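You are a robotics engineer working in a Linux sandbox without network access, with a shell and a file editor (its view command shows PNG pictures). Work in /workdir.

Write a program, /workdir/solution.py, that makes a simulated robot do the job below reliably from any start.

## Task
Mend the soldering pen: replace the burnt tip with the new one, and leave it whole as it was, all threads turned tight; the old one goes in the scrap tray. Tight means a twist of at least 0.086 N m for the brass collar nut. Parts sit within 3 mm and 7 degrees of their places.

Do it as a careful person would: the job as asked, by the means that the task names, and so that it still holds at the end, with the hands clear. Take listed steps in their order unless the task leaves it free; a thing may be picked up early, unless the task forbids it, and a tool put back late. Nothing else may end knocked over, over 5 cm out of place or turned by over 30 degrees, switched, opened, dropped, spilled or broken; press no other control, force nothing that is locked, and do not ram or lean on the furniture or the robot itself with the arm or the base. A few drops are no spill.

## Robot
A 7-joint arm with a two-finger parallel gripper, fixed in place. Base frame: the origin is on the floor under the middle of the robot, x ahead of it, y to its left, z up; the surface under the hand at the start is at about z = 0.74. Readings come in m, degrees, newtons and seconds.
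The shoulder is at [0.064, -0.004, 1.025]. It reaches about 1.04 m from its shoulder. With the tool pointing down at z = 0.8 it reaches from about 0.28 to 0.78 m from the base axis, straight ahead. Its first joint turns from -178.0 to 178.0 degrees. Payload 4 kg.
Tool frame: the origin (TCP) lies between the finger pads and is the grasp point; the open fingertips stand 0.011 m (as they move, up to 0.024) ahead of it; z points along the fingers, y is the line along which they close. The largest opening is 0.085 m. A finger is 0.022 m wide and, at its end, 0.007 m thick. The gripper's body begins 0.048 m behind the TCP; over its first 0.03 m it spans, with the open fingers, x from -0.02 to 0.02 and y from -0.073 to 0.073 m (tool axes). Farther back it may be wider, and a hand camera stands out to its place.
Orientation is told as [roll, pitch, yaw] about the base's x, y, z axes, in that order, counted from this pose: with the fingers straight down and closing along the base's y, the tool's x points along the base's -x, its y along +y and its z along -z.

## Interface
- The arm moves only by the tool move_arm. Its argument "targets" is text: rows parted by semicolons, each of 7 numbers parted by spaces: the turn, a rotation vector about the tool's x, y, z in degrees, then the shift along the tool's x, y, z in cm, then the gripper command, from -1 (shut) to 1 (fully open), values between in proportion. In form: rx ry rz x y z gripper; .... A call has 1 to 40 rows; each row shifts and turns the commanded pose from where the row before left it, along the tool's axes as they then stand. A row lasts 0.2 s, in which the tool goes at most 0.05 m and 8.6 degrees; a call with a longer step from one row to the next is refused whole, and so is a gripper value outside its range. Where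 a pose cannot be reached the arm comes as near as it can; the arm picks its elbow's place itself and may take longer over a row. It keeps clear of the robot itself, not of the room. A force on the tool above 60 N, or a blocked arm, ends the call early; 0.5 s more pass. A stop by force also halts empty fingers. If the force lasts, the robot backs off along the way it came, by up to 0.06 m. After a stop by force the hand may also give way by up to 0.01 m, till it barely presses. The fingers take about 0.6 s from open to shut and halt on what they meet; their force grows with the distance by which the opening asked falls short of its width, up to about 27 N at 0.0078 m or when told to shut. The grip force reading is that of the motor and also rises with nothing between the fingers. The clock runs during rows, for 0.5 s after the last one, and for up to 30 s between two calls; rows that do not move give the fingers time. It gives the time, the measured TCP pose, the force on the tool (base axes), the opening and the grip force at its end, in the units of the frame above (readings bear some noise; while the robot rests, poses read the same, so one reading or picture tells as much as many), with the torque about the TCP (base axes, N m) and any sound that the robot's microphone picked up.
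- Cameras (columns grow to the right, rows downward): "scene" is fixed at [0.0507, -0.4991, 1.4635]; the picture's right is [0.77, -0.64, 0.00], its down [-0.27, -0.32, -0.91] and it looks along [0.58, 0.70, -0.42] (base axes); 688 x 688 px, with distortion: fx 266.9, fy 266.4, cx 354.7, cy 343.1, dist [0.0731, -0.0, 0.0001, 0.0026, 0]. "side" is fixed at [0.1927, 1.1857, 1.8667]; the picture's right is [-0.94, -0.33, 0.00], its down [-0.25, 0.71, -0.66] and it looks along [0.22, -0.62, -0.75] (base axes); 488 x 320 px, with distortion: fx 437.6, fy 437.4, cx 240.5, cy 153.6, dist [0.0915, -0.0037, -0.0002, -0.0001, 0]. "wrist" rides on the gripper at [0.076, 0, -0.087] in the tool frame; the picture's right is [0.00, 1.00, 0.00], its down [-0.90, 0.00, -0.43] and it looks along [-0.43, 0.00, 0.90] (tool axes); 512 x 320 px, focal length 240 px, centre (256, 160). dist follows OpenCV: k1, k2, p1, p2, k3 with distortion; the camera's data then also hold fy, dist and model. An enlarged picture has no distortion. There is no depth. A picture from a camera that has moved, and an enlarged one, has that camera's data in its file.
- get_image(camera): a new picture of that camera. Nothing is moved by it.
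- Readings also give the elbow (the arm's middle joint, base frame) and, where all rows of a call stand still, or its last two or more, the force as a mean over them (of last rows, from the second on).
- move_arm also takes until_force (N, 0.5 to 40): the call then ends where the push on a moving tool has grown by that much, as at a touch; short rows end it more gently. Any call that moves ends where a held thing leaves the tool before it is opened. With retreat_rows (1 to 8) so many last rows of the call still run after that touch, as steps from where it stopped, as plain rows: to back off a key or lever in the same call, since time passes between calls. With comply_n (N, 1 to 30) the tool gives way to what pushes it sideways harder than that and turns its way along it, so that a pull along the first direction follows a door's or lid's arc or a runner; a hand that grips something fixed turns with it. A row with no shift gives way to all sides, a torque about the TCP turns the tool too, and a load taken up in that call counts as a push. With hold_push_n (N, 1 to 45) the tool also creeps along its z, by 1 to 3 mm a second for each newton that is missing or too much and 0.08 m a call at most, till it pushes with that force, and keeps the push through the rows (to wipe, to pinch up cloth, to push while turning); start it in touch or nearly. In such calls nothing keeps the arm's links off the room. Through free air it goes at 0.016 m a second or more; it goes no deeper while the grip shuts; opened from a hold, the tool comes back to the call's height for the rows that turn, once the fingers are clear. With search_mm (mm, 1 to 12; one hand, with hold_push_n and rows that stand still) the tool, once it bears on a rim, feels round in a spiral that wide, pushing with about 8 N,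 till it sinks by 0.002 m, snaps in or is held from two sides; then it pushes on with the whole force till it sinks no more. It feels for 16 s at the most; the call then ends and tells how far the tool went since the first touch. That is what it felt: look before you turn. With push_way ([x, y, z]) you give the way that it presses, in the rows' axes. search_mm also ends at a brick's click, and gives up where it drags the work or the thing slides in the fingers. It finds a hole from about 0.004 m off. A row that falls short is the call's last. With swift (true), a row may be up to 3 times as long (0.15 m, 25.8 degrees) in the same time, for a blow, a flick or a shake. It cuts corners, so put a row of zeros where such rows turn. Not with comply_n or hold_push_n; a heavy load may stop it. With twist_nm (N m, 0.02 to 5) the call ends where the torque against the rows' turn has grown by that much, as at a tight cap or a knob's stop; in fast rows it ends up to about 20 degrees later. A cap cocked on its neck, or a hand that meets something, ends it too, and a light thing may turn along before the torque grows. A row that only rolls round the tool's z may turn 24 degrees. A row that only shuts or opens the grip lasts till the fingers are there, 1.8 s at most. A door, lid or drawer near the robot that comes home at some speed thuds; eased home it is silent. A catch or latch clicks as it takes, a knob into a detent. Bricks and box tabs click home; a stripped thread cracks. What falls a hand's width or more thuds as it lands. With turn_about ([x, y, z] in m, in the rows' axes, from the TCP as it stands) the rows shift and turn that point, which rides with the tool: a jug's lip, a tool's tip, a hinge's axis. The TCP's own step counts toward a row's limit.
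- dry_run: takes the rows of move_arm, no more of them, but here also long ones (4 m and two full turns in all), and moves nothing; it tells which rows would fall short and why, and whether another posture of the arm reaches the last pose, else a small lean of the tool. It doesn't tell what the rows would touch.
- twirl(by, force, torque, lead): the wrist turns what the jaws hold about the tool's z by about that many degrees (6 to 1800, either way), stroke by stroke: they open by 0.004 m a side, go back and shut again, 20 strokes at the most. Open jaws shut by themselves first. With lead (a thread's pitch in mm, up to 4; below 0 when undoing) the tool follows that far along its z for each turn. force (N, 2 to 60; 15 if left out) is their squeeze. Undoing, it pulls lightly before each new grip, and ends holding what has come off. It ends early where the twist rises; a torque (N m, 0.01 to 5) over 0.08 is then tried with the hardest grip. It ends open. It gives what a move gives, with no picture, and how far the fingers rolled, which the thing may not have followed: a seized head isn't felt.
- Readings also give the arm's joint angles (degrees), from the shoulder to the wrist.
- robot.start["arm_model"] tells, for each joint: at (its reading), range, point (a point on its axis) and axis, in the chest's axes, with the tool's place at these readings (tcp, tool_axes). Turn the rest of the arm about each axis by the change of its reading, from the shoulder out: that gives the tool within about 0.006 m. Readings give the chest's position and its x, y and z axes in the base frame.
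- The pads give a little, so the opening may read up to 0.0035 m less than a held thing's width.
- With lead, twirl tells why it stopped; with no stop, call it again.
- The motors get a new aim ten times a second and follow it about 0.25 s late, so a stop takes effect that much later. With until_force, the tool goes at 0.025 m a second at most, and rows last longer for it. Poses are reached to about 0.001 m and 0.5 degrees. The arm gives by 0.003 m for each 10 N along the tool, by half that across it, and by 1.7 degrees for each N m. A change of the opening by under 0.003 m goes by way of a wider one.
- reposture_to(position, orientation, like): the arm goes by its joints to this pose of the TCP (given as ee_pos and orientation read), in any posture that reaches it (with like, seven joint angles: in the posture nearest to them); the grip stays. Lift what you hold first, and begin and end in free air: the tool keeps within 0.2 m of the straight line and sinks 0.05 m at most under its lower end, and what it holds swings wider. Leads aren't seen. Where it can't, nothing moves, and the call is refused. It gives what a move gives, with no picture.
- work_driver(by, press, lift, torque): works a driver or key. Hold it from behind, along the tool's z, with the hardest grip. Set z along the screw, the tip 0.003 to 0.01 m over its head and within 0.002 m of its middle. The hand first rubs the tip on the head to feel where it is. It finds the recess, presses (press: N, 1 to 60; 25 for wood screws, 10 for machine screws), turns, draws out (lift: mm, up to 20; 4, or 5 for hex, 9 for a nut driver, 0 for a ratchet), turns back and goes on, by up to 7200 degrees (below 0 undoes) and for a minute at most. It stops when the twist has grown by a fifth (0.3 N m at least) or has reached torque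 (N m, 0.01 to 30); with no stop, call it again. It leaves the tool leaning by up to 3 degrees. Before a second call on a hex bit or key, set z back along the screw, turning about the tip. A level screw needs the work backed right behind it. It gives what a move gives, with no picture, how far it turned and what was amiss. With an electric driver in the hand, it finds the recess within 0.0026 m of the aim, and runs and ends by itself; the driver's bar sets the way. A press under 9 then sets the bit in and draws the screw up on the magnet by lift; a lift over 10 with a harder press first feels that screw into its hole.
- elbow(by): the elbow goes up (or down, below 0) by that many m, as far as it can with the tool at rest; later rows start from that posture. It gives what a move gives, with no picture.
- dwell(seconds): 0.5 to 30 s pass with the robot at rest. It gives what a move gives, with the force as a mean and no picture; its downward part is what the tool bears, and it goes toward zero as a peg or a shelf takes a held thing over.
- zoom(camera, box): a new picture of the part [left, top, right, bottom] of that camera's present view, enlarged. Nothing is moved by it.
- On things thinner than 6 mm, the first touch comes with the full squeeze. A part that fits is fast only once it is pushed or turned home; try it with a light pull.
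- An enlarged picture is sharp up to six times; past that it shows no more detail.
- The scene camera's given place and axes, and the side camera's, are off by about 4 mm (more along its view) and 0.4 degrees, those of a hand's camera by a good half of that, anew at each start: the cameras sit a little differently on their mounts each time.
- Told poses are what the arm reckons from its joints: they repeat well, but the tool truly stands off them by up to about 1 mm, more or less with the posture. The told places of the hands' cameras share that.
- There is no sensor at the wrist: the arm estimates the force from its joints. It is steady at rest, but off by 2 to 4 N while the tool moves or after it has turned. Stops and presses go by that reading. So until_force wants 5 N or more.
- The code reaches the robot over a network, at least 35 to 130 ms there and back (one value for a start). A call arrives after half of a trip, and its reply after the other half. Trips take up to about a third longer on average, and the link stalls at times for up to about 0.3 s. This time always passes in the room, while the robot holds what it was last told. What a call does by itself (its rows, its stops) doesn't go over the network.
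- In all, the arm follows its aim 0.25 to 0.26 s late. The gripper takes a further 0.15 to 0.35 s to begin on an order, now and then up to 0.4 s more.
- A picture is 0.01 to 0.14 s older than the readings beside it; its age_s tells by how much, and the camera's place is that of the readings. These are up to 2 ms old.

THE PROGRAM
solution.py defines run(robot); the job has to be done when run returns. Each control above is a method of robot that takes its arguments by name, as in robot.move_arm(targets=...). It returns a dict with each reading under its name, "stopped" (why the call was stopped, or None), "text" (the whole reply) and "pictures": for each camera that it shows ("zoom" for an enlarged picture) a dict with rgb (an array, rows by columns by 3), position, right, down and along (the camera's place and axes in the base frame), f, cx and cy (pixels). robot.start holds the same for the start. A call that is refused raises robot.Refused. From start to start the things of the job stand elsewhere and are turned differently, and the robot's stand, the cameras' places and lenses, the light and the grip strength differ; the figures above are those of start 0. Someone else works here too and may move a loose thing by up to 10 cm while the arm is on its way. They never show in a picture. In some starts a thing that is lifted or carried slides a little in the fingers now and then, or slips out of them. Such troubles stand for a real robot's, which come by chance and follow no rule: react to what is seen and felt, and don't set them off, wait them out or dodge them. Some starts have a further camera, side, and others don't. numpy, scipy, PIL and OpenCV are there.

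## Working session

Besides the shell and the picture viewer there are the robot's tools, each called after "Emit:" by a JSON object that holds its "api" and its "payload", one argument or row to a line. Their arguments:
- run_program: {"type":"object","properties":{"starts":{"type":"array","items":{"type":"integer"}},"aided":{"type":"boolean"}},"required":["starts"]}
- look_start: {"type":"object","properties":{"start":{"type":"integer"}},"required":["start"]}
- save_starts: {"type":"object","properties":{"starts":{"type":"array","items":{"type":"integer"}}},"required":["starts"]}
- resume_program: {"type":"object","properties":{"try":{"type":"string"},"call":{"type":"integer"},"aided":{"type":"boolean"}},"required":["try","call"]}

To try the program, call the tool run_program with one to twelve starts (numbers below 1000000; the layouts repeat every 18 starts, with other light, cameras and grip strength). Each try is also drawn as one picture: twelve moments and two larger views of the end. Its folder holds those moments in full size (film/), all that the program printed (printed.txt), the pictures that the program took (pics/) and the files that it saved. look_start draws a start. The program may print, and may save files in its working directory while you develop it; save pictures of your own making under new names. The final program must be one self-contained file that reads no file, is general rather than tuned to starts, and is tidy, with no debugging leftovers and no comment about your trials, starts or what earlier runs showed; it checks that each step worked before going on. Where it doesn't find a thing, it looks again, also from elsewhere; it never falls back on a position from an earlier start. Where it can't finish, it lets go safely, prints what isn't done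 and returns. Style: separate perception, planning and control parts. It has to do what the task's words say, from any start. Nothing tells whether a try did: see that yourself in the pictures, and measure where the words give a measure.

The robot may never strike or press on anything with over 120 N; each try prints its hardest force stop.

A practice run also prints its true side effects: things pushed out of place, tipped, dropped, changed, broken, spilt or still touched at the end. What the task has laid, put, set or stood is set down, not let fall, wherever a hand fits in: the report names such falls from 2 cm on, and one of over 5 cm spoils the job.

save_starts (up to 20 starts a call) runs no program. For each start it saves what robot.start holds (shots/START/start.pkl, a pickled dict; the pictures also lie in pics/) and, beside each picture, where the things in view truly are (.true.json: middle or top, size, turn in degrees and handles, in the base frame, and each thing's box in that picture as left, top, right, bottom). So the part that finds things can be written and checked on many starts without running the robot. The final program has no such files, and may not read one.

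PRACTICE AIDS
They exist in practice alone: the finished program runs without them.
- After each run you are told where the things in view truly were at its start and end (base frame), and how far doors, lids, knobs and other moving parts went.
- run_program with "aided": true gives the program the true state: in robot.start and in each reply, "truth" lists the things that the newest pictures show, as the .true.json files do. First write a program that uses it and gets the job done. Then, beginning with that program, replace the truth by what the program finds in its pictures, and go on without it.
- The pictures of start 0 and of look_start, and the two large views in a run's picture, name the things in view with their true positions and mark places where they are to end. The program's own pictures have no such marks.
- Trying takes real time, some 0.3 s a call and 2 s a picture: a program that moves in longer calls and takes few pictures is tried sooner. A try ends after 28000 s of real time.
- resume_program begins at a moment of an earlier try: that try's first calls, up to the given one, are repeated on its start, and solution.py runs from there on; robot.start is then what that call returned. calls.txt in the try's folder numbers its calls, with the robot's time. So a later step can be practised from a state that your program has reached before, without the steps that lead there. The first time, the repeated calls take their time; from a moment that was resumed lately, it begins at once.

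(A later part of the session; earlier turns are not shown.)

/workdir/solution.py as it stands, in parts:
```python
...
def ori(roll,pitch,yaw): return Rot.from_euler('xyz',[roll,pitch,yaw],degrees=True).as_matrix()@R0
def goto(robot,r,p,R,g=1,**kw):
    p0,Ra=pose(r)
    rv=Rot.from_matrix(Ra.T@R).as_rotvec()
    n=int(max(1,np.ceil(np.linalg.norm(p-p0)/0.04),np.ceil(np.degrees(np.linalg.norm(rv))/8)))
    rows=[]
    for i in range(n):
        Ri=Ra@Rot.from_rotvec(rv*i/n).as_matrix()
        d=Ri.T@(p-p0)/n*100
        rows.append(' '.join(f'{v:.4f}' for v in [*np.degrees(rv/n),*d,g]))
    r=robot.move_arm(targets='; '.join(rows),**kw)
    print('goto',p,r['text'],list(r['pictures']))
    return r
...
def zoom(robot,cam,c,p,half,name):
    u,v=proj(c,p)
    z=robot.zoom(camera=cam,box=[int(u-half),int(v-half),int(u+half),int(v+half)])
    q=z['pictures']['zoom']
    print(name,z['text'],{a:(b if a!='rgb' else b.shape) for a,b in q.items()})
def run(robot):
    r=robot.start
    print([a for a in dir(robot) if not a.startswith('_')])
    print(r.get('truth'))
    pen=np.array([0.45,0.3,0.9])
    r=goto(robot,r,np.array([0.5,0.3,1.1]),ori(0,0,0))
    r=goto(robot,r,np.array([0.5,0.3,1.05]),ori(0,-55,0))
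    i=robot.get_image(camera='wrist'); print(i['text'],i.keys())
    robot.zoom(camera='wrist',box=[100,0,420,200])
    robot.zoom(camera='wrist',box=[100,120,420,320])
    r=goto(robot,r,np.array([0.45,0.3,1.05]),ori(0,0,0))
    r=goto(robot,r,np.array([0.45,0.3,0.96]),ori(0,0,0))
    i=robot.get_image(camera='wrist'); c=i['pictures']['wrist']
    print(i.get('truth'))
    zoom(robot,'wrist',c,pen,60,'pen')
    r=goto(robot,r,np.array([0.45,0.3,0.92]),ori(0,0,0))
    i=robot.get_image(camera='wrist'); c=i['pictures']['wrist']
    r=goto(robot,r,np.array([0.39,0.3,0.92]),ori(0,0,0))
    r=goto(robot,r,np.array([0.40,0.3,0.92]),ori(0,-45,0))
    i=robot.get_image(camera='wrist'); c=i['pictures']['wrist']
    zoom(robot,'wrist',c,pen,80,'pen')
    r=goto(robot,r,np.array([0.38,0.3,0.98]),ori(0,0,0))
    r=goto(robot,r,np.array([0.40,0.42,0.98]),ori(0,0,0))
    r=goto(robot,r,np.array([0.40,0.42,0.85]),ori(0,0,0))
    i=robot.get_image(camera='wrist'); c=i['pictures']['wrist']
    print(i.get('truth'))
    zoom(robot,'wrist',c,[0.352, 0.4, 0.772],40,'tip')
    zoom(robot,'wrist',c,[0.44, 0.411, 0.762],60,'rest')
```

```bash
cd /workdir/runs/002_start4; ls . pics; cat calls.txt | cut -c1-200; head -c 7000 printed.txt; cat > /workdir/mont.py <<'EOF'
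import sys,glob
from PIL import Image, ImageDraw
out=sys.argv[1]; cols=int(sys.argv[2]); fs=sys.argv[3:]
ims=[Image.open(f).convert('RGB') for f in fs]
w=max(i.width for i in ims); h=max(i.height for i in ims)
W=Image.new('RGB',(w*cols,h*((len(ims)+cols-1)//cols)))
for k,(f,i) in enumerate(zip(fs,ims)):
    ImageDraw.Draw(i).text((2,2),'/'.join(f.split('/')[-3::2]),fill=(255,0,255))
    W.paste(i,(w*(k%cols),h*(k//cols)))
W.save(out)
EOF
python3 /workdir/mont.py /workdir/pics/m.png 3 $(ls pics/*.png | grep -v 000_)
```

```text
.:
calls.txt
film
film.png
pics
printed.txt
solution.py

pics:
000_scene.json
000_scene.png
000_side.json
000_side.png
000_wrist.json
000_wrist.png
003_wrist.json
003_wrist.png
004_zoom.json
004_zoom.png
005_zoom.json
005_zoom.png
009_wrist.json
009_wrist.png
010_zoom.json
010_zoom.png
012_wrist.json
012_wrist.png
016_wrist.json
016_wrist.png
017_zoom.json
017_zoom.png
022_wrist.json
022_wrist.png
023_zoom.json
023_zoom.png
024_zoom.json
024_zoom.png
1 1.9 s move_arm
2 4.2 s move_arm
3 4.3 s get_image
4 4.3 s zoom
5 4.3 s zoom
6 6.7 s move_arm
7 7.8 s move_arm
8 7.9 s get_image
9 7.9 s zoom
10 8.7 s move_arm
11 8.7 s get_image
12 9.6 s move_arm
13 12.6 s move_arm
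14 12.6 s get_image
15 12.7 s zoom
16 15.0 s move_arm
17 16.3 s move_arm
18 17.7 s move_arm
19 17.7 s get_image
20 17.8 s zoom
21 17.8 s zoom
['Refused', 'start']
[{'name': 'new tip', 'centre': [0.352, 0.4, 0.772], 'size': [0.008, 0.008, 0.045], 'yaw': -80.0, 'tilt': 0, 'foot_top_z': [0.75, 0.795]}, {'name': 'steel barrel', 'centre': [0.45, 0.3, 0.902], 'size': [0.015, 0.015, 0.051], 'yaw': -90.0, 'tilt': 0, 'foot_top_z': [0.876, 0.927]}, {'name': 'brass collar nut', 'centre': [0.45, 0.3, 0.875], 'size': [0.022, 0.021, 0.013], 'yaw': -90.0, 'tilt': 0, 'foot_top_z': [0.869, 0.882]}, {'name': 'burnt tip', 'centre': [0.45, 0.3, 0.922], 'size': [0.008, 0.008, 0.045], 'yaw': -90.0, 'tilt': 0, 'foot_top_z': [0.9, 0.945]}, {'name': 'scrap', 'top': [0.369, 0.194, 0.744], 'size': [0.094, 0.124], 'yaw': -107.0}, {'name': 'wooden tip rest', 'centre': [0.421, 0.411, 0.751], 'size': [0.056, 0.19, 0.022], 'yaw': -80.0, 'tilt': 0, 'foot_top_z': [0.74, 0.762]}, {'name': 'scrap tray', 'centre': [0.369, 0.194, 0.749], 'size': [0.1, 0.13, 0.018], 'yaw': -107.0, 'tilt': 0, 'foot_top_z': [0.74, 0.758]}]
goto [0.5 0.3 1.1] t: 1.9
ee_pos: [0.5, 0.3002, 1.0993]
orientation: [0.0, 0.1, 0.0]
ft_force: [-0.1, -1.6, 0.0]
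ft_torque: [0.12, -0.05, 0.0]
grip_width: 0.0853
grip_force: 0.1
joint angles: [37.6, 31.4, 7.3, 54.1, -3.9, 94.8, 148.3]
elbow: [0.2369, 0.1299, 1.3838]
joints allow a turn about the tool's z of: [350.0, -30.0]
chest position: [0.0, 0.0, 1.0249]
chest axes: [[1.0, -0.0001, 0.0], [0.0001, 1.0, 0.0], [0.0, 0.0, 1.0]] []
goto [0.5  0.3  1.05] t: 4.2
ee_pos: [0.4998, 0.3001, 1.0504]
orientation: [0.1, -55.2, 0.1]
ft_force: [-0.5, -0.7, 1.3]
ft_torque: [-0.11, 0.07, 0.23]
grip_width: 0.0853
grip_force: 0.2
joint angles: [90.7, 17.8, 41.5, 115.9, 68.5, 32.8, 71.3]
elbow: [0.0651, 0.1332, 1.4239]
joints allow a turn about the tool's z of: [70.0, -100.0]
chest position: [0.0, 0.0, 1.0249]
chest axes: [[1.0, 0.0, 0.0], [0.0, 1.0, 0.0], [0.0, 0.0, 1.0]] []
taken dict_keys(['stopped', 'text', 'taken', 'truth', 'pictures'])
goto [0.45 0.3  1.05] t: 6.7
ee_pos: [0.4503, 0.3005, 1.051]
orientation: [0.2, 0.1, -0.3]
ft_force: [-0.1, -0.2, 0.9]
ft_torque: [-0.06, 0.03, -0.02]
grip_width: 0.0853
grip_force: 0.0
joint angles: [43.0, 25.4, 9.3, 72.9, -4.2, 82.0, 145.7]
elbow: [0.1971, 0.1201, 1.4039]
joints allow a turn about the tool's z of: [360.0, -30.0]
chest position: [0.0, 0.0, 1.0249]
chest axes: [[1.0, 0.0, 0.0], [0.0, 1.0, 0.0], [0.0, 0.0, 1.0]] []
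goto [0.45 0.3  0.96] t: 7.8
ee_pos: [0.4499, 0.2994, 0.9595]
orientation: [-0.1, 0.3, 0.1]
ft_force: [0.1, -0.4, 1.9]
ft_torque: [0.06, 0.03, -0.04]
grip_width: 0.0853
grip_force: 0.1
joint angles: [43.3, 29.0, 9.5, 84.4, -5.1, 67.3, 147.1]
elbow: [0.213, 0.137, 1.3919]
joints allow a turn about the tool's z of: [360.0, -80.0]
chest position: [0.0, 0.0, 1.0249]
chest axes: [[1.0, 0.0, 0.0], [0.0, 1.0, 0.0], [0.0, 0.0, 1.0]] []
[{'name': 'new tip', 'centre': [0.352, 0.4, 0.772], 'size': [0.008, 0.008, 0.045], 'yaw': -80.0, 'tilt': 0, 'foot_top_z': [0.75, 0.795]}, {'name': 'steel barrel', 'centre': [0.45, 0.3, 0.902], 'size': [0.015, 0.015, 0.051], 'yaw': -90.0, 'tilt': 0, 'foot_top_z': [0.876, 0.927]}, {'name': 'brass collar nut', 'centre': [0.45, 0.3, 0.875], 'size': [0.022, 0.021, 0.013], 'yaw': -90.0, 'tilt': 0, 'foot_top_z': [0.869, 0.882]}, {'name': 'burnt tip', 'centre': [0.45, 0.3, 0.922], 'size': [0.008, 0.008, 0.045], 'yaw': -90.0, 'tilt': 0, 'foot_top_z': [0.9, 0.945]}, {'name': 'scrap', 'top': [0.369, 0.194, 0.744], 'size': [0.094, 0.124], 'yaw': -107.0}, {'name': 'wooden tip rest', 'centre': [0.421, 0.411, 0.751], 'size': [0.056, 0.19, 0.022], 'yaw': -80.0, 'tilt': 0, 'foot_top_z': [0.74, 0.762]}, {'name': 'scrap tray', 'centre': [0.369, 0.194, 0.749], 'size': [0.1, 0.13, 0.018], 'yaw': -107.0, 'tilt': 0, 'foot_top_z': [0.74, 0.758]}, {'name': 'tip leaflet', 'centre': [0.727, 0.231, 0.873], 'size': [0.42, 0.193, 0.265], 'yaw': -73.0, 'tilt': 0, 'foot_top_z': [0.74, 1.005]}, {'name': 'red patch plug', 'centre': [0.426, -0.013, 0.746], 'size': [0.012, 0.012, 0.054], 'yaw': 0.0, 'tilt': 90, 'foot_top_z': [0.74, 0.752]}, {'name': 'blue patch plug', 'centre': [0.332, -0.016, 0.746], 'size': [0.012, 0.012, 0.048], 'yaw': 0.0, 'tilt': 90, 'foot_top_z': [0.74, 0.752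]}, {'name': 'yellow patch plug', 'centre': [0.285, -0.026, 0.746], 'size': [0.012, 0.012, 0.054], 'yaw': 0.0, 'tilt': 90, 'foot_top_z': [0.74, 0.752]}]
pen 2.67 times; it has an f, cx and cy of its own {'position': array([0.3753, 0.2991, 1.0459]), 'right': array([-1.3e-03,  1.0e+00, -6.0e-04]), 'down': array([0.9047, 0.0014, 0.426 ]), 'along': array([ 0.426 , -0.    , -0.9047]), 'f': 639.2, 'cx': 253.3, 'cy': 138.7, 'age_s': 0.063, 'rgb': (320, 512, 3)}
goto [0.45 0.3  0.92] t: 8.7
ee_pos: [0.4498, 0.2998, 0.9201]
orientation: [-0.3, -0.2, 0.1]
ft_force: [-0.5, -0.7, 1.4]
ft_torque: [0.07, -0.07, 0.06]
grip_width: 0.0853
grip_force: 0.0
joint angles: [43.2, 31.3, 8.7, 88.4, -4.7, 60.7, 146.6]
elbow: [0.2228, 0.1461, 1.3838]
joints allow a turn about the tool's z of: [360.0, -80.0]
chest position: [-0.0001, -0.0001, 1.0249]
chest axes: [[1.0, 0.0, 0.0001], [0.0, 1.0, 0.0001], [-0.0001, -0.0001, 1.0]] []
goto [0.39 0.3  0.92] t: 9.6
ee_pos: [0.3895, 0.2999, 0.9204]
orientation: [0.4, -0.1, 0.0]
ft_force: [-0.9, -0.2, 1.4]
ft_torque: [-0.08, -0.19, -0.09]
grip_width: 0.0853
grip_force: 0.0
joint angles: [48.6, 25.6, 9.3, 98.3, -5.1, 56.2, 142.7]
elbow: [0.1848, 0.133, 1.404]
joints allow a turn about the tool's z of: [360.0, -100.0]
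chest position: [0.0, 0.0, 1.0249]
chest axes: [[1.0, 0.0, 0.0], [0.0, 1.0, 0.0], [0.0, 0.0, 1.0]] []
goto [0.4  0.3  0.92] t: 12.6
ee_pos: [0.4003, 0.2999, 0.9191]
orientation: [-0.3, -44.6, 0.2]
ft_force: [0.5, 1.5, 1.0]
ft_torque: [-0.31, 0.11, -0.07]
grip_width: 0.0853
grip_force: 0.0
joint angles: [97.9, 27.0, 40.3, 127.4, 67.4, 24.3, 54.9]
elbow: [0.04, 0.1929, 1.3979]
joints allow a turn about the tool's z of: [0.0, -130.0]
chest position: [-0.0001, 0.0, 1.0249]
chest axes: [[1.0, 0.0, 0.0001], [0.0, 1.0, 0.0], [-0.0001, 0.0, 1.0]] []
pen 2.00 times; it has an f, cx and cy of its own {'position': array([0.2857, 0.2999, 0.9273]), 'right': array([ 3.0e-04,  1.0e+00, -4.2e-03]), 'down': array([0.3382, 0.0038, 0.9411]), 'along': array([ 0.9411, -0.0017, -0.3382]), 'f': 479.4, 'cx': 256.0, 'cy': 74.0, 'age_s': 0.062, 'rgb': (320, 512, 3)}
goto [0.38 0.3  0.98] t: 15.0
ee_pos: [0.38, 0.3013, 0.9804]
orientation: [-0.2, -0.4, 0.2]
ft_force: [-0.6, 0.8, 1.9]
ft_torque: [-0.18, -0.18, 0.06]
grip_width: 0.0853
grip_force: 0.1
joint angles: [40.0, 21.3, -4.7, 92.8, 2.3, 65.9, 134.9]
elbow: [0.18, 0.094, 1.4169]
joints allow a turn about the tool's z of: [360.0, -100.0]
chest position: [0.0, 0.0, 1.0249]
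chest axes: [[1.0, 0.0, 0.0], [0.0, 1.0, 0.0], [0.0, 0.0, 1.0]] []
goto [0.4  0.42 0.98] t: 16.3
ee_pos: [0.4001, 0.4194, 0.9797]
orientation: [0.0, 0.1, -0.4]
ft_force: [0.4, -0.5, -0.7]
ft_torque: [-0.04, 0.15, 0.04]
grip_width: 0.0853
grip_force: 0.1
joint angles: [48.3, 34.5, -4.6, 70.9, 2.6, 74.8, 126.9]
elbow: [0.2221, 0.174, 1.372]
joints allow a turn about the tool's z of: [340.0, -80.0]
```

View /workdir/pics/m.png

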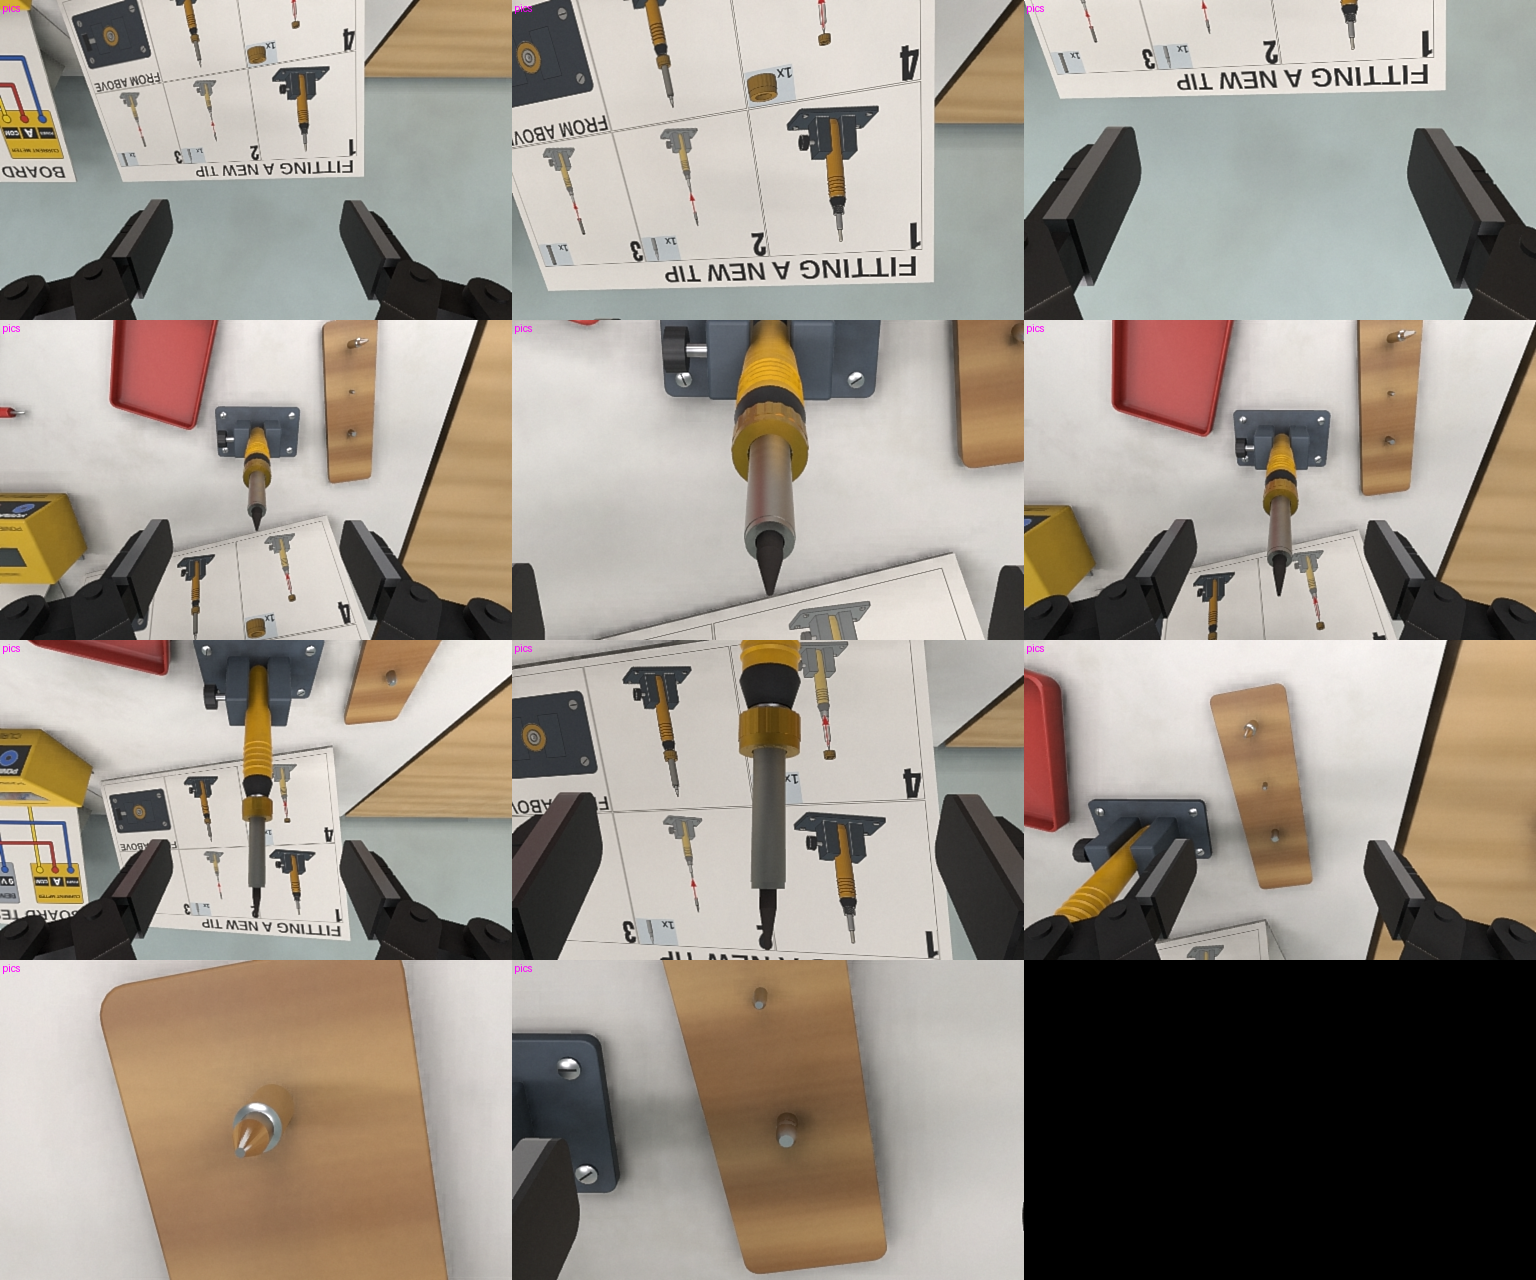

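```bash
cd /workdir; python3 - <<'EOF'
s=open('solution.py').read()
s=s[:s.index('def run(')]
s=s.replace("print('goto',p,r['text'],list(r['pictures']))","print('goto',p,r['ee_pos'],r['orientation'],r['joint angles'],r['stopped'])")
s=s.replace("box=[int(u-half),int(v-half),int(u+half),int(v+half)]","box=[int(u-1.6*half),int(v-half),int(u+1.6*half),int(v+half)]")
open('lib0.py','w').write(s)
s+='''
def run(robot):
    r=robot.start
    pen=np.array([0.45,0.3,0.9])
    r=goto(robot,r,np.array([0.5,0.3,1.1]),ori(0,0,0))
    r=goto(robot,r,np.array([0.58,0.27,1.05]),ori(0,-40,-15))
    r=goto(robot,r,np.array([0.64,0.25,0.93]),ori(0,-40,-15))
    i=robot.get_image(camera='wrist')
    for y in (0,150):
      for x in (0,128,256):
        robot.zoom(camera='wrist',box=[x,y,x+256,y+160])
    r=goto(robot,r,np.array([0.58,0.27,1.05]),ori(0,-40,-15))
    r=goto(robot,r,np.array([0.42,0.5,1.05]),ori(0,0,0))
    r=goto(robot,r,np.array([0.41,0.48,0.95]),ori(0,0,-80))
    r=goto(robot,r,np.array([0.41,0.48,0.81]),ori(0,-30,-80))
    i=robot.get_image(camera='wrist'); c=i['pictures']['wrist']
    zoom(robot,'wrist',c,[0.352, 0.4, 0.772],40,'tip')
    zoom(robot,'wrist',c,[0.421, 0.411, 0.756],26,'rest')
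    zoom(robot,'wrist',c,[0.49, 0.422, 0.756],26,'rest')
    r=goto(robot,r,np.array([0.41,0.48,0.95]),ori(0,0,-80))
'''
open('solution.py','w').write(s)
EOF
```

```text
(no output)
```

Emit:
{"api": "run_program", "payload": {
  "starts": [4]
}}

```text
start 4: the program ran to its end; ended at 16 s after 19 calls; force stops 0; side effects: none; picture: runs/003_start4/film.png
truly, at the start (base frame, m): new tip middle [0.352, 0.4, 0.772], turned -80.0 degrees; steel barrel middle [0.45, 0.3, 0.902], turned -90.0 degrees; brass collar nut middle [0.45, 0.3, 0.875], turned -90.0 degrees; burnt tip middle [0.45, 0.3, 0.922], turned -90.0 degrees; scrap top [0.369, 0.194, 0.744], turned -107.0 degrees; wooden tip rest middle [0.421, 0.411, 0.751], turned -80.0 degrees; scrap tray middle [0.369, 0.194, 0.749], turned -107.0 degrees
truly, at the end (base frame, m): new tip middle [0.352, 0.4, 0.772], turned -80.0 degrees; steel barrel middle [0.45, 0.3, 0.902], turned -90.0 degrees; brass collar nut middle [0.45, 0.3, 0.875], turned -90.0 degrees; scrap top [0.369, 0.194, 0.744], turned -107.0 degrees; wooden tip rest middle [0.421, 0.411, 0.751], turned -80.0 degrees; blue staff t-shirt middle [0.41, 0.786, 0.784], its own corners (two of the hem, then the upper outer ends) [[0.422, 0.716, 0.741], [0.418, 0.927, 0.749], [0.472, 0.84, 0.741], [0.461, 0.801, 0.741]], the middle of its top edge [0.483, 0.856, 0.741], 14% lying open; scrap tray middle [0.369, 0.194, 0.749], turned -107.0 degrees; tip leaflet middle [0.727, 0.231, 0.873], turned -73.0 degrees
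goto [0.5 0.3 1.1] [0.5, 0.3002, 1.0993] [0.0, 0.1, 0.0] [37.6, 31.4, 7.3, 54.1, -3.9, 94.8, 148.3] None
goto [0.58 0.27 1.05] [0.58, 0.2694, 1.0505] [0.2, -39.8, -15.2] [60.6, 24.4, 24.2, 89.7, 30.6, 47.6, 107.5] None
goto [0.64 0.25 0.93] [0.6402, 0.2493, 0.931] [0.0, -40.0, -15.1] [53.3, 37.2, 24.7, 93.7, 33.2, 29.5, 102.3] None
goto [0.58 0.27 1.05] [0.5796, 0.2709, 1.0499] [-0.2, -40.4, -14.8] [61.0, 24.6, 24.1, 90.0, 31.6, 47.6, 106.7] None
goto [0.42 0.5  1.05] [0.4194, 0.5016, 1.0504] [0.0, 0.3, 0.3] [55.0, 46.8, 2.9, 34.5, -2.3, 98.9, 126.9] None
goto [0.41 0.48 0.95] [0.4107, 0.4795, 0.9503] [0.0, 0.2, -80.5] [62.1, 43.5, 18.5, 60.7, -13.1, 77.5, 53.9] None
goto [0.41 0.48 0.81] [0.4097, 0.4792, 0.8108] [0.2, -30.0, -79.8] [68.5, 73.2, 24.6, 30.8, -3.0, 100.2, 44.1] None
tip 4.00 times; it has an f, cx and cy of its own {'position': array([0.3905, 0.5865, 0.8473]), 'right': array([0.9839, 0.1787, 0.0041]), 'down': array([ 0.0979, -0.5578,  0.8242]), 'along': array([ 0.1496, -0.8105, -0.5664]), 'f': 958.8, 'cx': 620.0, 'cy': -32.0, 'age_s': 0.088, 'rgb': (320, 512, 3)}
rest 6.15 times; it has an f, cx and cy of its own {'position': array([0.3906, 0.5864, 0.8471]), 'right': array([0.9839, 0.1786, 0.0037]), 'down': array([ 0.0982, -0.5575,  0.8244]), 'along': array([ 0.1493, -0.8107, -0.5661]), 'f': 1475.0, 'cx': 271.4, 'cy': -24.6, 'age_s': 0.072, 'rgb': (320, 512, 3)}
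rest 6.15 times; it has an f, cx and cy of its own {'position': array([0.3907, 0.5864, 0.847 ]), 'right': array([0.9839, 0.1785, 0.0035]), 'down': array([ 0.0981, -0.5573,  0.8245]), 'along': array([ 0.1492, -0.8108, -0.566 ]), 'f': 1475.0, 'cx': -245.5, 'cy': -30.8, 'age_s': 0.088, 'rgb': (320, 512, 3)}
goto [0.41 0.48 0.95] [0.4098, 0.4805, 0.9493] [0.2, -0.2, -80.0] [62.6, 43.7, 19.0, 60.5, -13.1, 77.7, 54.1] None
```

```bash
cd /workdir/runs/003*; cat printed.txt | cut -c1-400; python3 /workdir/mont.py /workdir/pics/m.png 3 $(ls pics/*.png | grep -v 000_)
```

```text
goto [0.5 0.3 1.1] [0.5, 0.3002, 1.0993] [0.0, 0.1, 0.0] [37.6, 31.4, 7.3, 54.1, -3.9, 94.8, 148.3] None
goto [0.58 0.27 1.05] [0.58, 0.2694, 1.0505] [0.2, -39.8, -15.2] [60.6, 24.4, 24.2, 89.7, 30.6, 47.6, 107.5] None
goto [0.64 0.25 0.93] [0.6402, 0.2493, 0.931] [0.0, -40.0, -15.1] [53.3, 37.2, 24.7, 93.7, 33.2, 29.5, 102.3] None
goto [0.58 0.27 1.05] [0.5796, 0.2709, 1.0499] [-0.2, -40.4, -14.8] [61.0, 24.6, 24.1, 90.0, 31.6, 47.6, 106.7] None
goto [0.42 0.5  1.05] [0.4194, 0.5016, 1.0504] [0.0, 0.3, 0.3] [55.0, 46.8, 2.9, 34.5, -2.3, 98.9, 126.9] None
goto [0.41 0.48 0.95] [0.4107, 0.4795, 0.9503] [0.0, 0.2, -80.5] [62.1, 43.5, 18.5, 60.7, -13.1, 77.5, 53.9] None
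goto [0.41 0.48 0.81] [0.4097, 0.4792, 0.8108] [0.2, -30.0, -79.8] [68.5, 73.2, 24.6, 30.8, -3.0, 100.2, 44.1] None
tip 4.00 times; it has an f, cx and cy of its own {'position': array([0.3905, 0.5865, 0.8473]), 'right': array([0.9839, 0.1787, 0.0041]), 'down': array([ 0.0979, -0.5578,  0.8242]), 'along': array([ 0.1496, -0.8105, -0.5664]), 'f': 958.8, 'cx': 620.0, 'cy': -32.0, 'age_s': 0.088, 'rgb': (320, 512, 3)}
rest 6.15 times; it has an f, cx and cy of its own {'position': array([0.3906, 0.5864, 0.8471]), 'right': array([0.9839, 0.1786, 0.0037]), 'down': array([ 0.0982, -0.5575,  0.8244]), 'along': array([ 0.1493, -0.8107, -0.5661]), 'f': 1475.0, 'cx': 271.4, 'cy': -24.6, 'age_s': 0.072, 'rgb': (320, 512, 3)}
rest 6.15 times; it has an f, cx and cy of its own {'position': array([0.3907, 0.5864, 0.847 ]), 'right': array([0.9839, 0.1785, 0.0035]), 'down': array([ 0.0981, -0.5573,  0.8245]), 'along': array([ 0.1492, -0.8108, -0.566 ]), 'f': 1475.0, 'cx': -245.5, 'cy': -30.8, 'age_s': 0.088, 'rgb': (320, 512, 3)}
goto [0.41 0.48 0.95] [0.4098, 0.4805, 0.9493] [0.2, -0.2, -80.0] [62.6, 43.7, 19.0, 60.5, -13.1, 77.7, 54.1] None
```

View /workdir/pics/m.png

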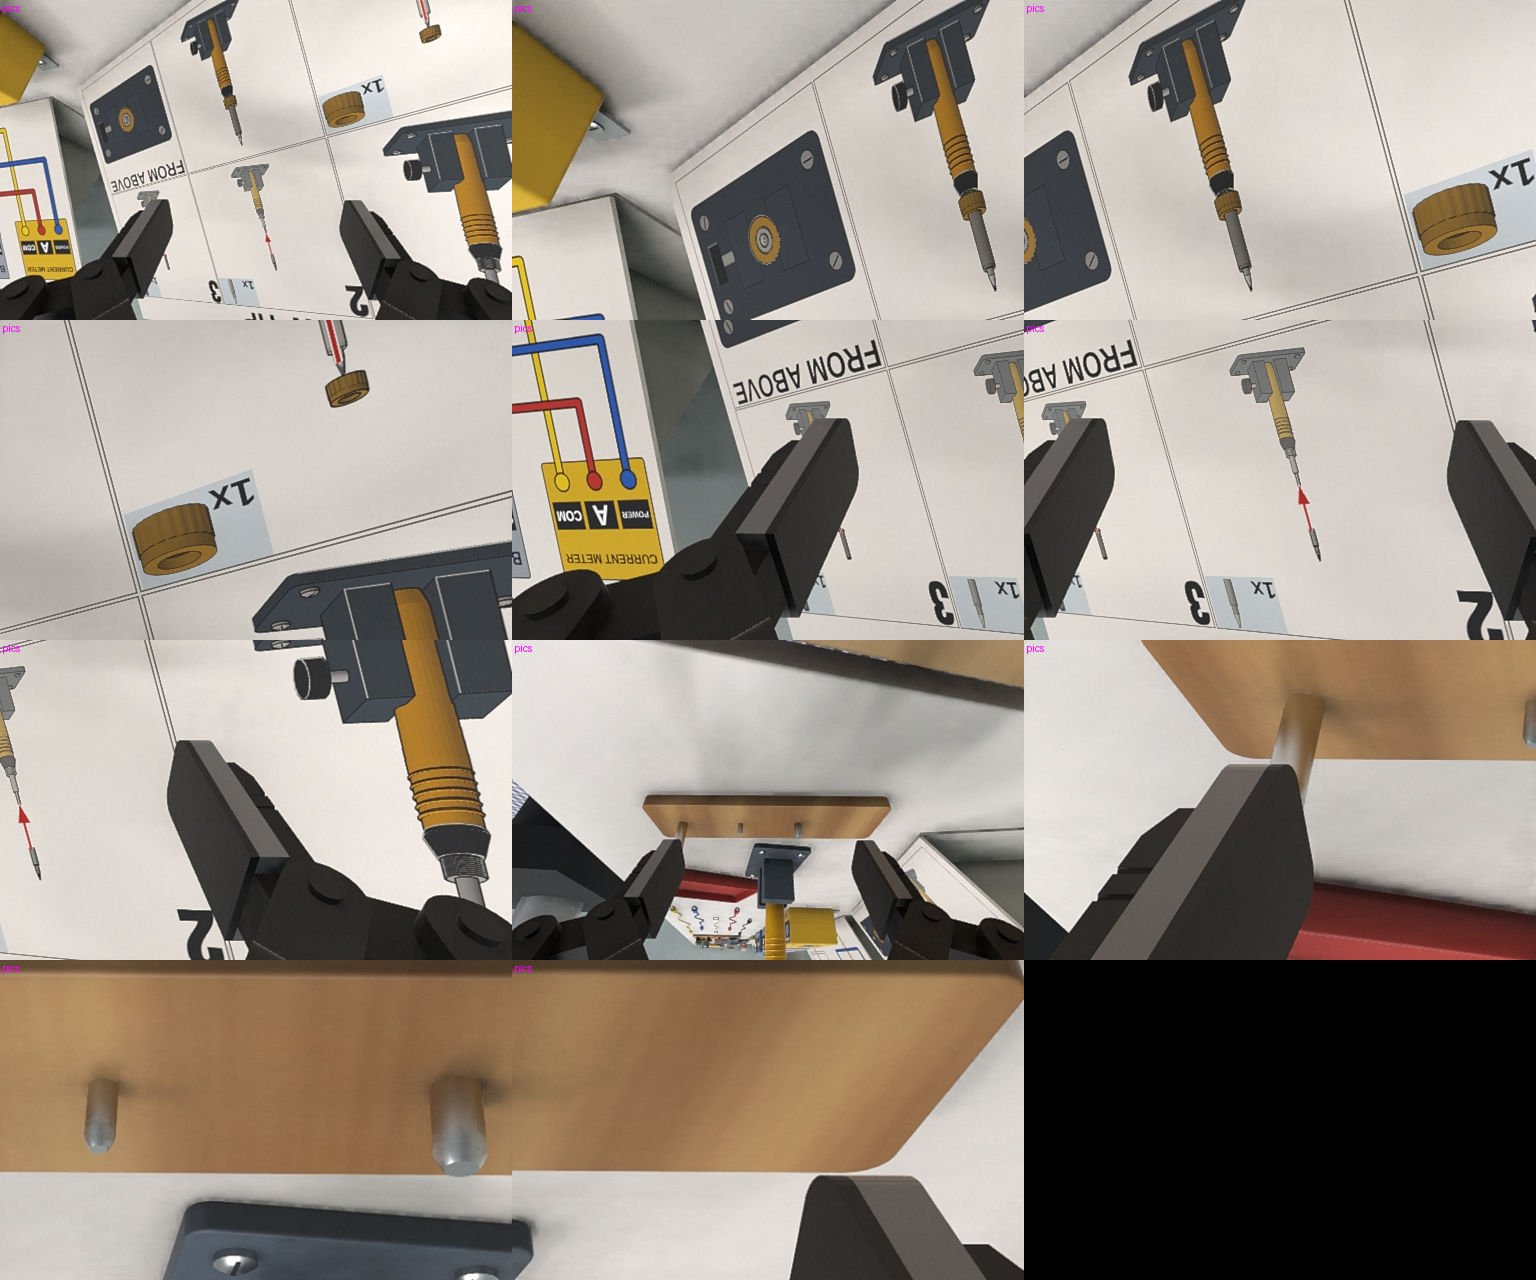

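```bash
cd /workdir; cp lib0.py solution.py; cat >> solution.py <<'EOF'
def show(tag,r): print(tag,r['t'],r['ee_pos'],r['orientation'],'F',r['ft_force'],r['ft_torque'],'w',r['grip_width'],r['grip_force'],r['joint angles'],r['stopped'])
def run(robot):
    r=robot.start
    r=goto(robot,r,np.array([0.45,0.3,1.05]),ori(0,0,0))
    r=goto(robot,r,np.array([0.45,0.3,1.0]),ori(0,0,0))
    for k in range(3):
        r=robot.move_arm(targets='0 0 0 0 0 0 1'); show('zero',r)
    for k in range(5):
        r=robot.move_arm(targets='0 0 0 0.02 0 0 1'); show('x.2',r)
    for k in range(5):
        r=robot.move_arm(targets='0 0 0 -0.02 0 0 1'); show('-x.2',r)
    for k in range(5):
        r=robot.move_arm(targets='0 0 0 0 0.03 0 1'); show('y.3',r)
    for k in range(5):
        r=robot.move_arm(targets='0 0 0 0 -0.03 0 1'); show('-y.3',r)
    for k in range(4):
        r=robot.move_arm(targets='0 0 0 0 0 -0.5 1'); show('up',r)
    for k in range(4):
        r=robot.move_arm(targets='0 0 0 0 0 0.5 1'); show('down',r)
    r=robot.dwell(seconds=2); show('dwell',r)
    for k in range(2):
        r=robot.move_arm(targets='0 0 0 4 0 0 1'); show('x',r)
        r=robot.move_arm(targets='0 0 0 -4 0 0 1'); show('-x',r)
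    for k in range(3):
        r=robot.move_arm(targets='0 0 20 0 0 0 1;0 0 20 0 0 0 1;0 0 20 0 0 0 1'); show('roll',r)
    for k in range(3):
        r=robot.move_arm(targets='0 0 -20 0 0 0 1;0 0 -20 0 0 0 1;0 0 -20 0 0 0 1'); show('roll',r)
    for g in (0.5,0,-0.3,-0.5,-0.7,-0.8,-1):
        r=robot.move_arm(targets=f'0 0 0 0 0 0 {g}'); show(f'g{g}',r)
        if g in (0,-0.5,-0.8,-1): robot.zoom(camera='wrist',box=[128,160,384,320])
    print(r['text'])
EOF
```

```text
(no output)
```

Emit:
{"api": "run_program", "payload": {
  "starts": [4],
  "aided": true
}}

```text
start 4: the program ran to its end; ended at 50 s after 55 calls; force stops 0; side effects: none; picture: runs/004_start4/film.png
truly, at the start (base frame, m): new tip middle [0.352, 0.4, 0.772], turned -80.0 degrees; steel barrel middle [0.45, 0.3, 0.902], turned -90.0 degrees; brass collar nut middle [0.45, 0.3, 0.875], turned -90.0 degrees; burnt tip middle [0.45, 0.3, 0.922], turned -90.0 degrees; scrap top [0.369, 0.194, 0.744], turned -107.0 degrees; wooden tip rest middle [0.421, 0.411, 0.751], turned -80.0 degrees; scrap tray middle [0.369, 0.194, 0.749], turned -107.0 degrees
truly, at the end (base frame, m): new tip middle [0.352, 0.4, 0.772], turned -80.0 degrees; steel barrel middle [0.45, 0.3, 0.902], turned -90.0 degrees; brass collar nut middle [0.45, 0.3, 0.875], turned -90.0 degrees; burnt tip middle [0.45, 0.3, 0.922], turned -90.0 degrees; scrap top [0.369, 0.194, 0.744], turned -107.0 degrees; wooden tip rest middle [0.421, 0.411, 0.751], turned -80.0 degrees; scrap tray middle [0.369, 0.194, 0.749], turned -107.0 degrees; tip leaflet middle [0.727, 0.231, 0.873], turned -73.0 degrees; red patch plug middle [0.426, -0.013, 0.746], turned 0.0 degrees; blue patch plug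 middle [0.332, -0.016, 0.746], turned 0.0 degrees; yellow patch plug middle [0.285, -0.026, 0.746], turned 0.0 degrees
, 0.03] w 0.0853 0.0 [41.9, 26.7, 6.9, 80.0, -3.2, 73.3, 145.2] None
roll 34.2 [0.4491, 0.3004, 1.0014] [0.2, 0.0, -59.8] F [-1.8, -1.6, 2.4] [0.24, -0.1, 0.02] w 0.0853 0.0 [68.7, 33.0, 53.2, 81.2, -26.5, 78.6, 105.3] None
roll 35.7 [0.4492, 0.3002, 1.0017] [0.4, 0.1, -119.9] F [-2.4, -0.5, 4.7] [0.28, -0.05, 0.07] w 0.0853 0.1 [78.6, 47.4, 84.8, 81.5, -47.0, 91.6, 61.7] None
roll 37.2 [0.4496, 0.2999, 1.0016] [0.0, 0.4, 179.8] F [-3.6, -0.6, 5.1] [0.16, -0.33, 0.06] w 0.0853 0.1 [78.8, 56.0, 97.9, 81.6, -56.8, 100.9, 8.5] None
roll 38.5 [0.4493, 0.3004, 1.0012] [0.1, 0.1, -119.5] F [-3.6, 0.1, 4.2] [0.09, -0.29, 0.0] w 0.0853 0.2 [70.2, 34.2, 56.6, 81.2, -28.5, 79.5, 47.2] None
roll 40.5 [0.4499, 0.2999, 0.9998] [0.1, -0.2, -60.0] F [-2.5, -0.7, 2.1] [0.15, -0.27, 0.05] w 0.0853 0.2 [44.4, 26.9, 10.8, 80.2, -4.9, 73.3, 86.7] None
roll 41.9 [0.45, 0.3002, 1.0002] [0.2, -0.1, 0.3] F [0.2, 0.5, 0.3] [-0.13, -0.07, 0.04] w 0.0853 0.0 [16.5, 31.2, -35.2, 79.0, 17.9, 75.2, 128.0] None
g0.5 43.2 [0.4494, 0.3003, 1.0003] [0.1, -0.2, 0.1] F [0.2, 0.9, 0.7] [-0.12, -0.01, 0.04] w 0.064 0.1 [16.6, 31.1, -35.0, 79.1, 17.9, 75.2, 127.9] None
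g0 44.4 [0.4494, 0.3003, 1.0003] [0.1, -0.2, 0.1] F [0.4, 0.8, 0.7] [-0.13, 0.02, 0.06] w 0.042 0.1 [16.6, 31.1, -35.0, 79.1, 17.9, 75.2, 127.9] None
g-0.3 45.5 [0.4494, 0.3003, 1.0003] [0.1, -0.2, 0.1] F [0.4, 0.9, 0.6] [-0.12, 0.04, 0.06] w 0.03 0.0 [16.6, 31.1, -35.0, 79.1, 17.9, 75.2, 127.8] None
g-0.5 46.7 [0.4494, 0.3003, 1.0003] [0.1, -0.2, 0.1] F [0.4, 0.8, 0.8] [-0.1, -0.01, 0.04] w 0.0211 0.0 [16.6, 31.1, -35.0, 79.1, 17.9, 75.2, 127.9] None
g-0.7 47.9 [0.4494, 0.3003, 1.0003] [0.1, -0.2, 0.1] F [0.4, 0.8, 0.8] [-0.12, 0.03, 0.04] w 0.0132 0.1 [16.6, 31.1, -35.0, 79.1, 17.9, 75.2, 127.9] None
g-0.8 49.0 [0.4494, 0.3003, 1.0003] [0.1, -0.2, 0.1] F [0.3, 0.6, 0.7] [-0.1, -0.02, 0.01] w 0.008 0.0 [16.6, 31.1, -35.0, 79.1, 17.9, 75.2, 127.9] None
g-1 50.0 [0.4494, 0.3003, 1.0003] [0.1, -0.2, 0.1] F [0.3, 0.7, 0.9] [-0.07, -0.02, 0.01] w 0.0 26.6 [16.6, 31.1, -35.0, 79.1, 17.9, 75.2, 127.9] None
t: 50.0
ee_pos: [0.4494, 0.3003, 1.0003]
orientation: [0.1, -0.2, 0.1]
ft_force: [0.3, 0.7, 0.9]
mean force: [0.27, 0.7, 0.81]
ft_torque: [-0.07, -0.02, 0.01]
grip_width: 0.0
grip_force: 26.6
joint angles: [16.6, 31.1, -35.0, 79.1, 17.9, 75.2, 127.9]
elbow: [0.267, 0.055, 1.387]
joints allow a turn about the tool's z of: [360.0, -80.0]
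chest position: [0.0, 0.0, 1.0249]
chest axes: [[1.0, 0.0, 0.0], [0.0, 1.0, 0.0], [0.0, 0.0, 1.0]]
```

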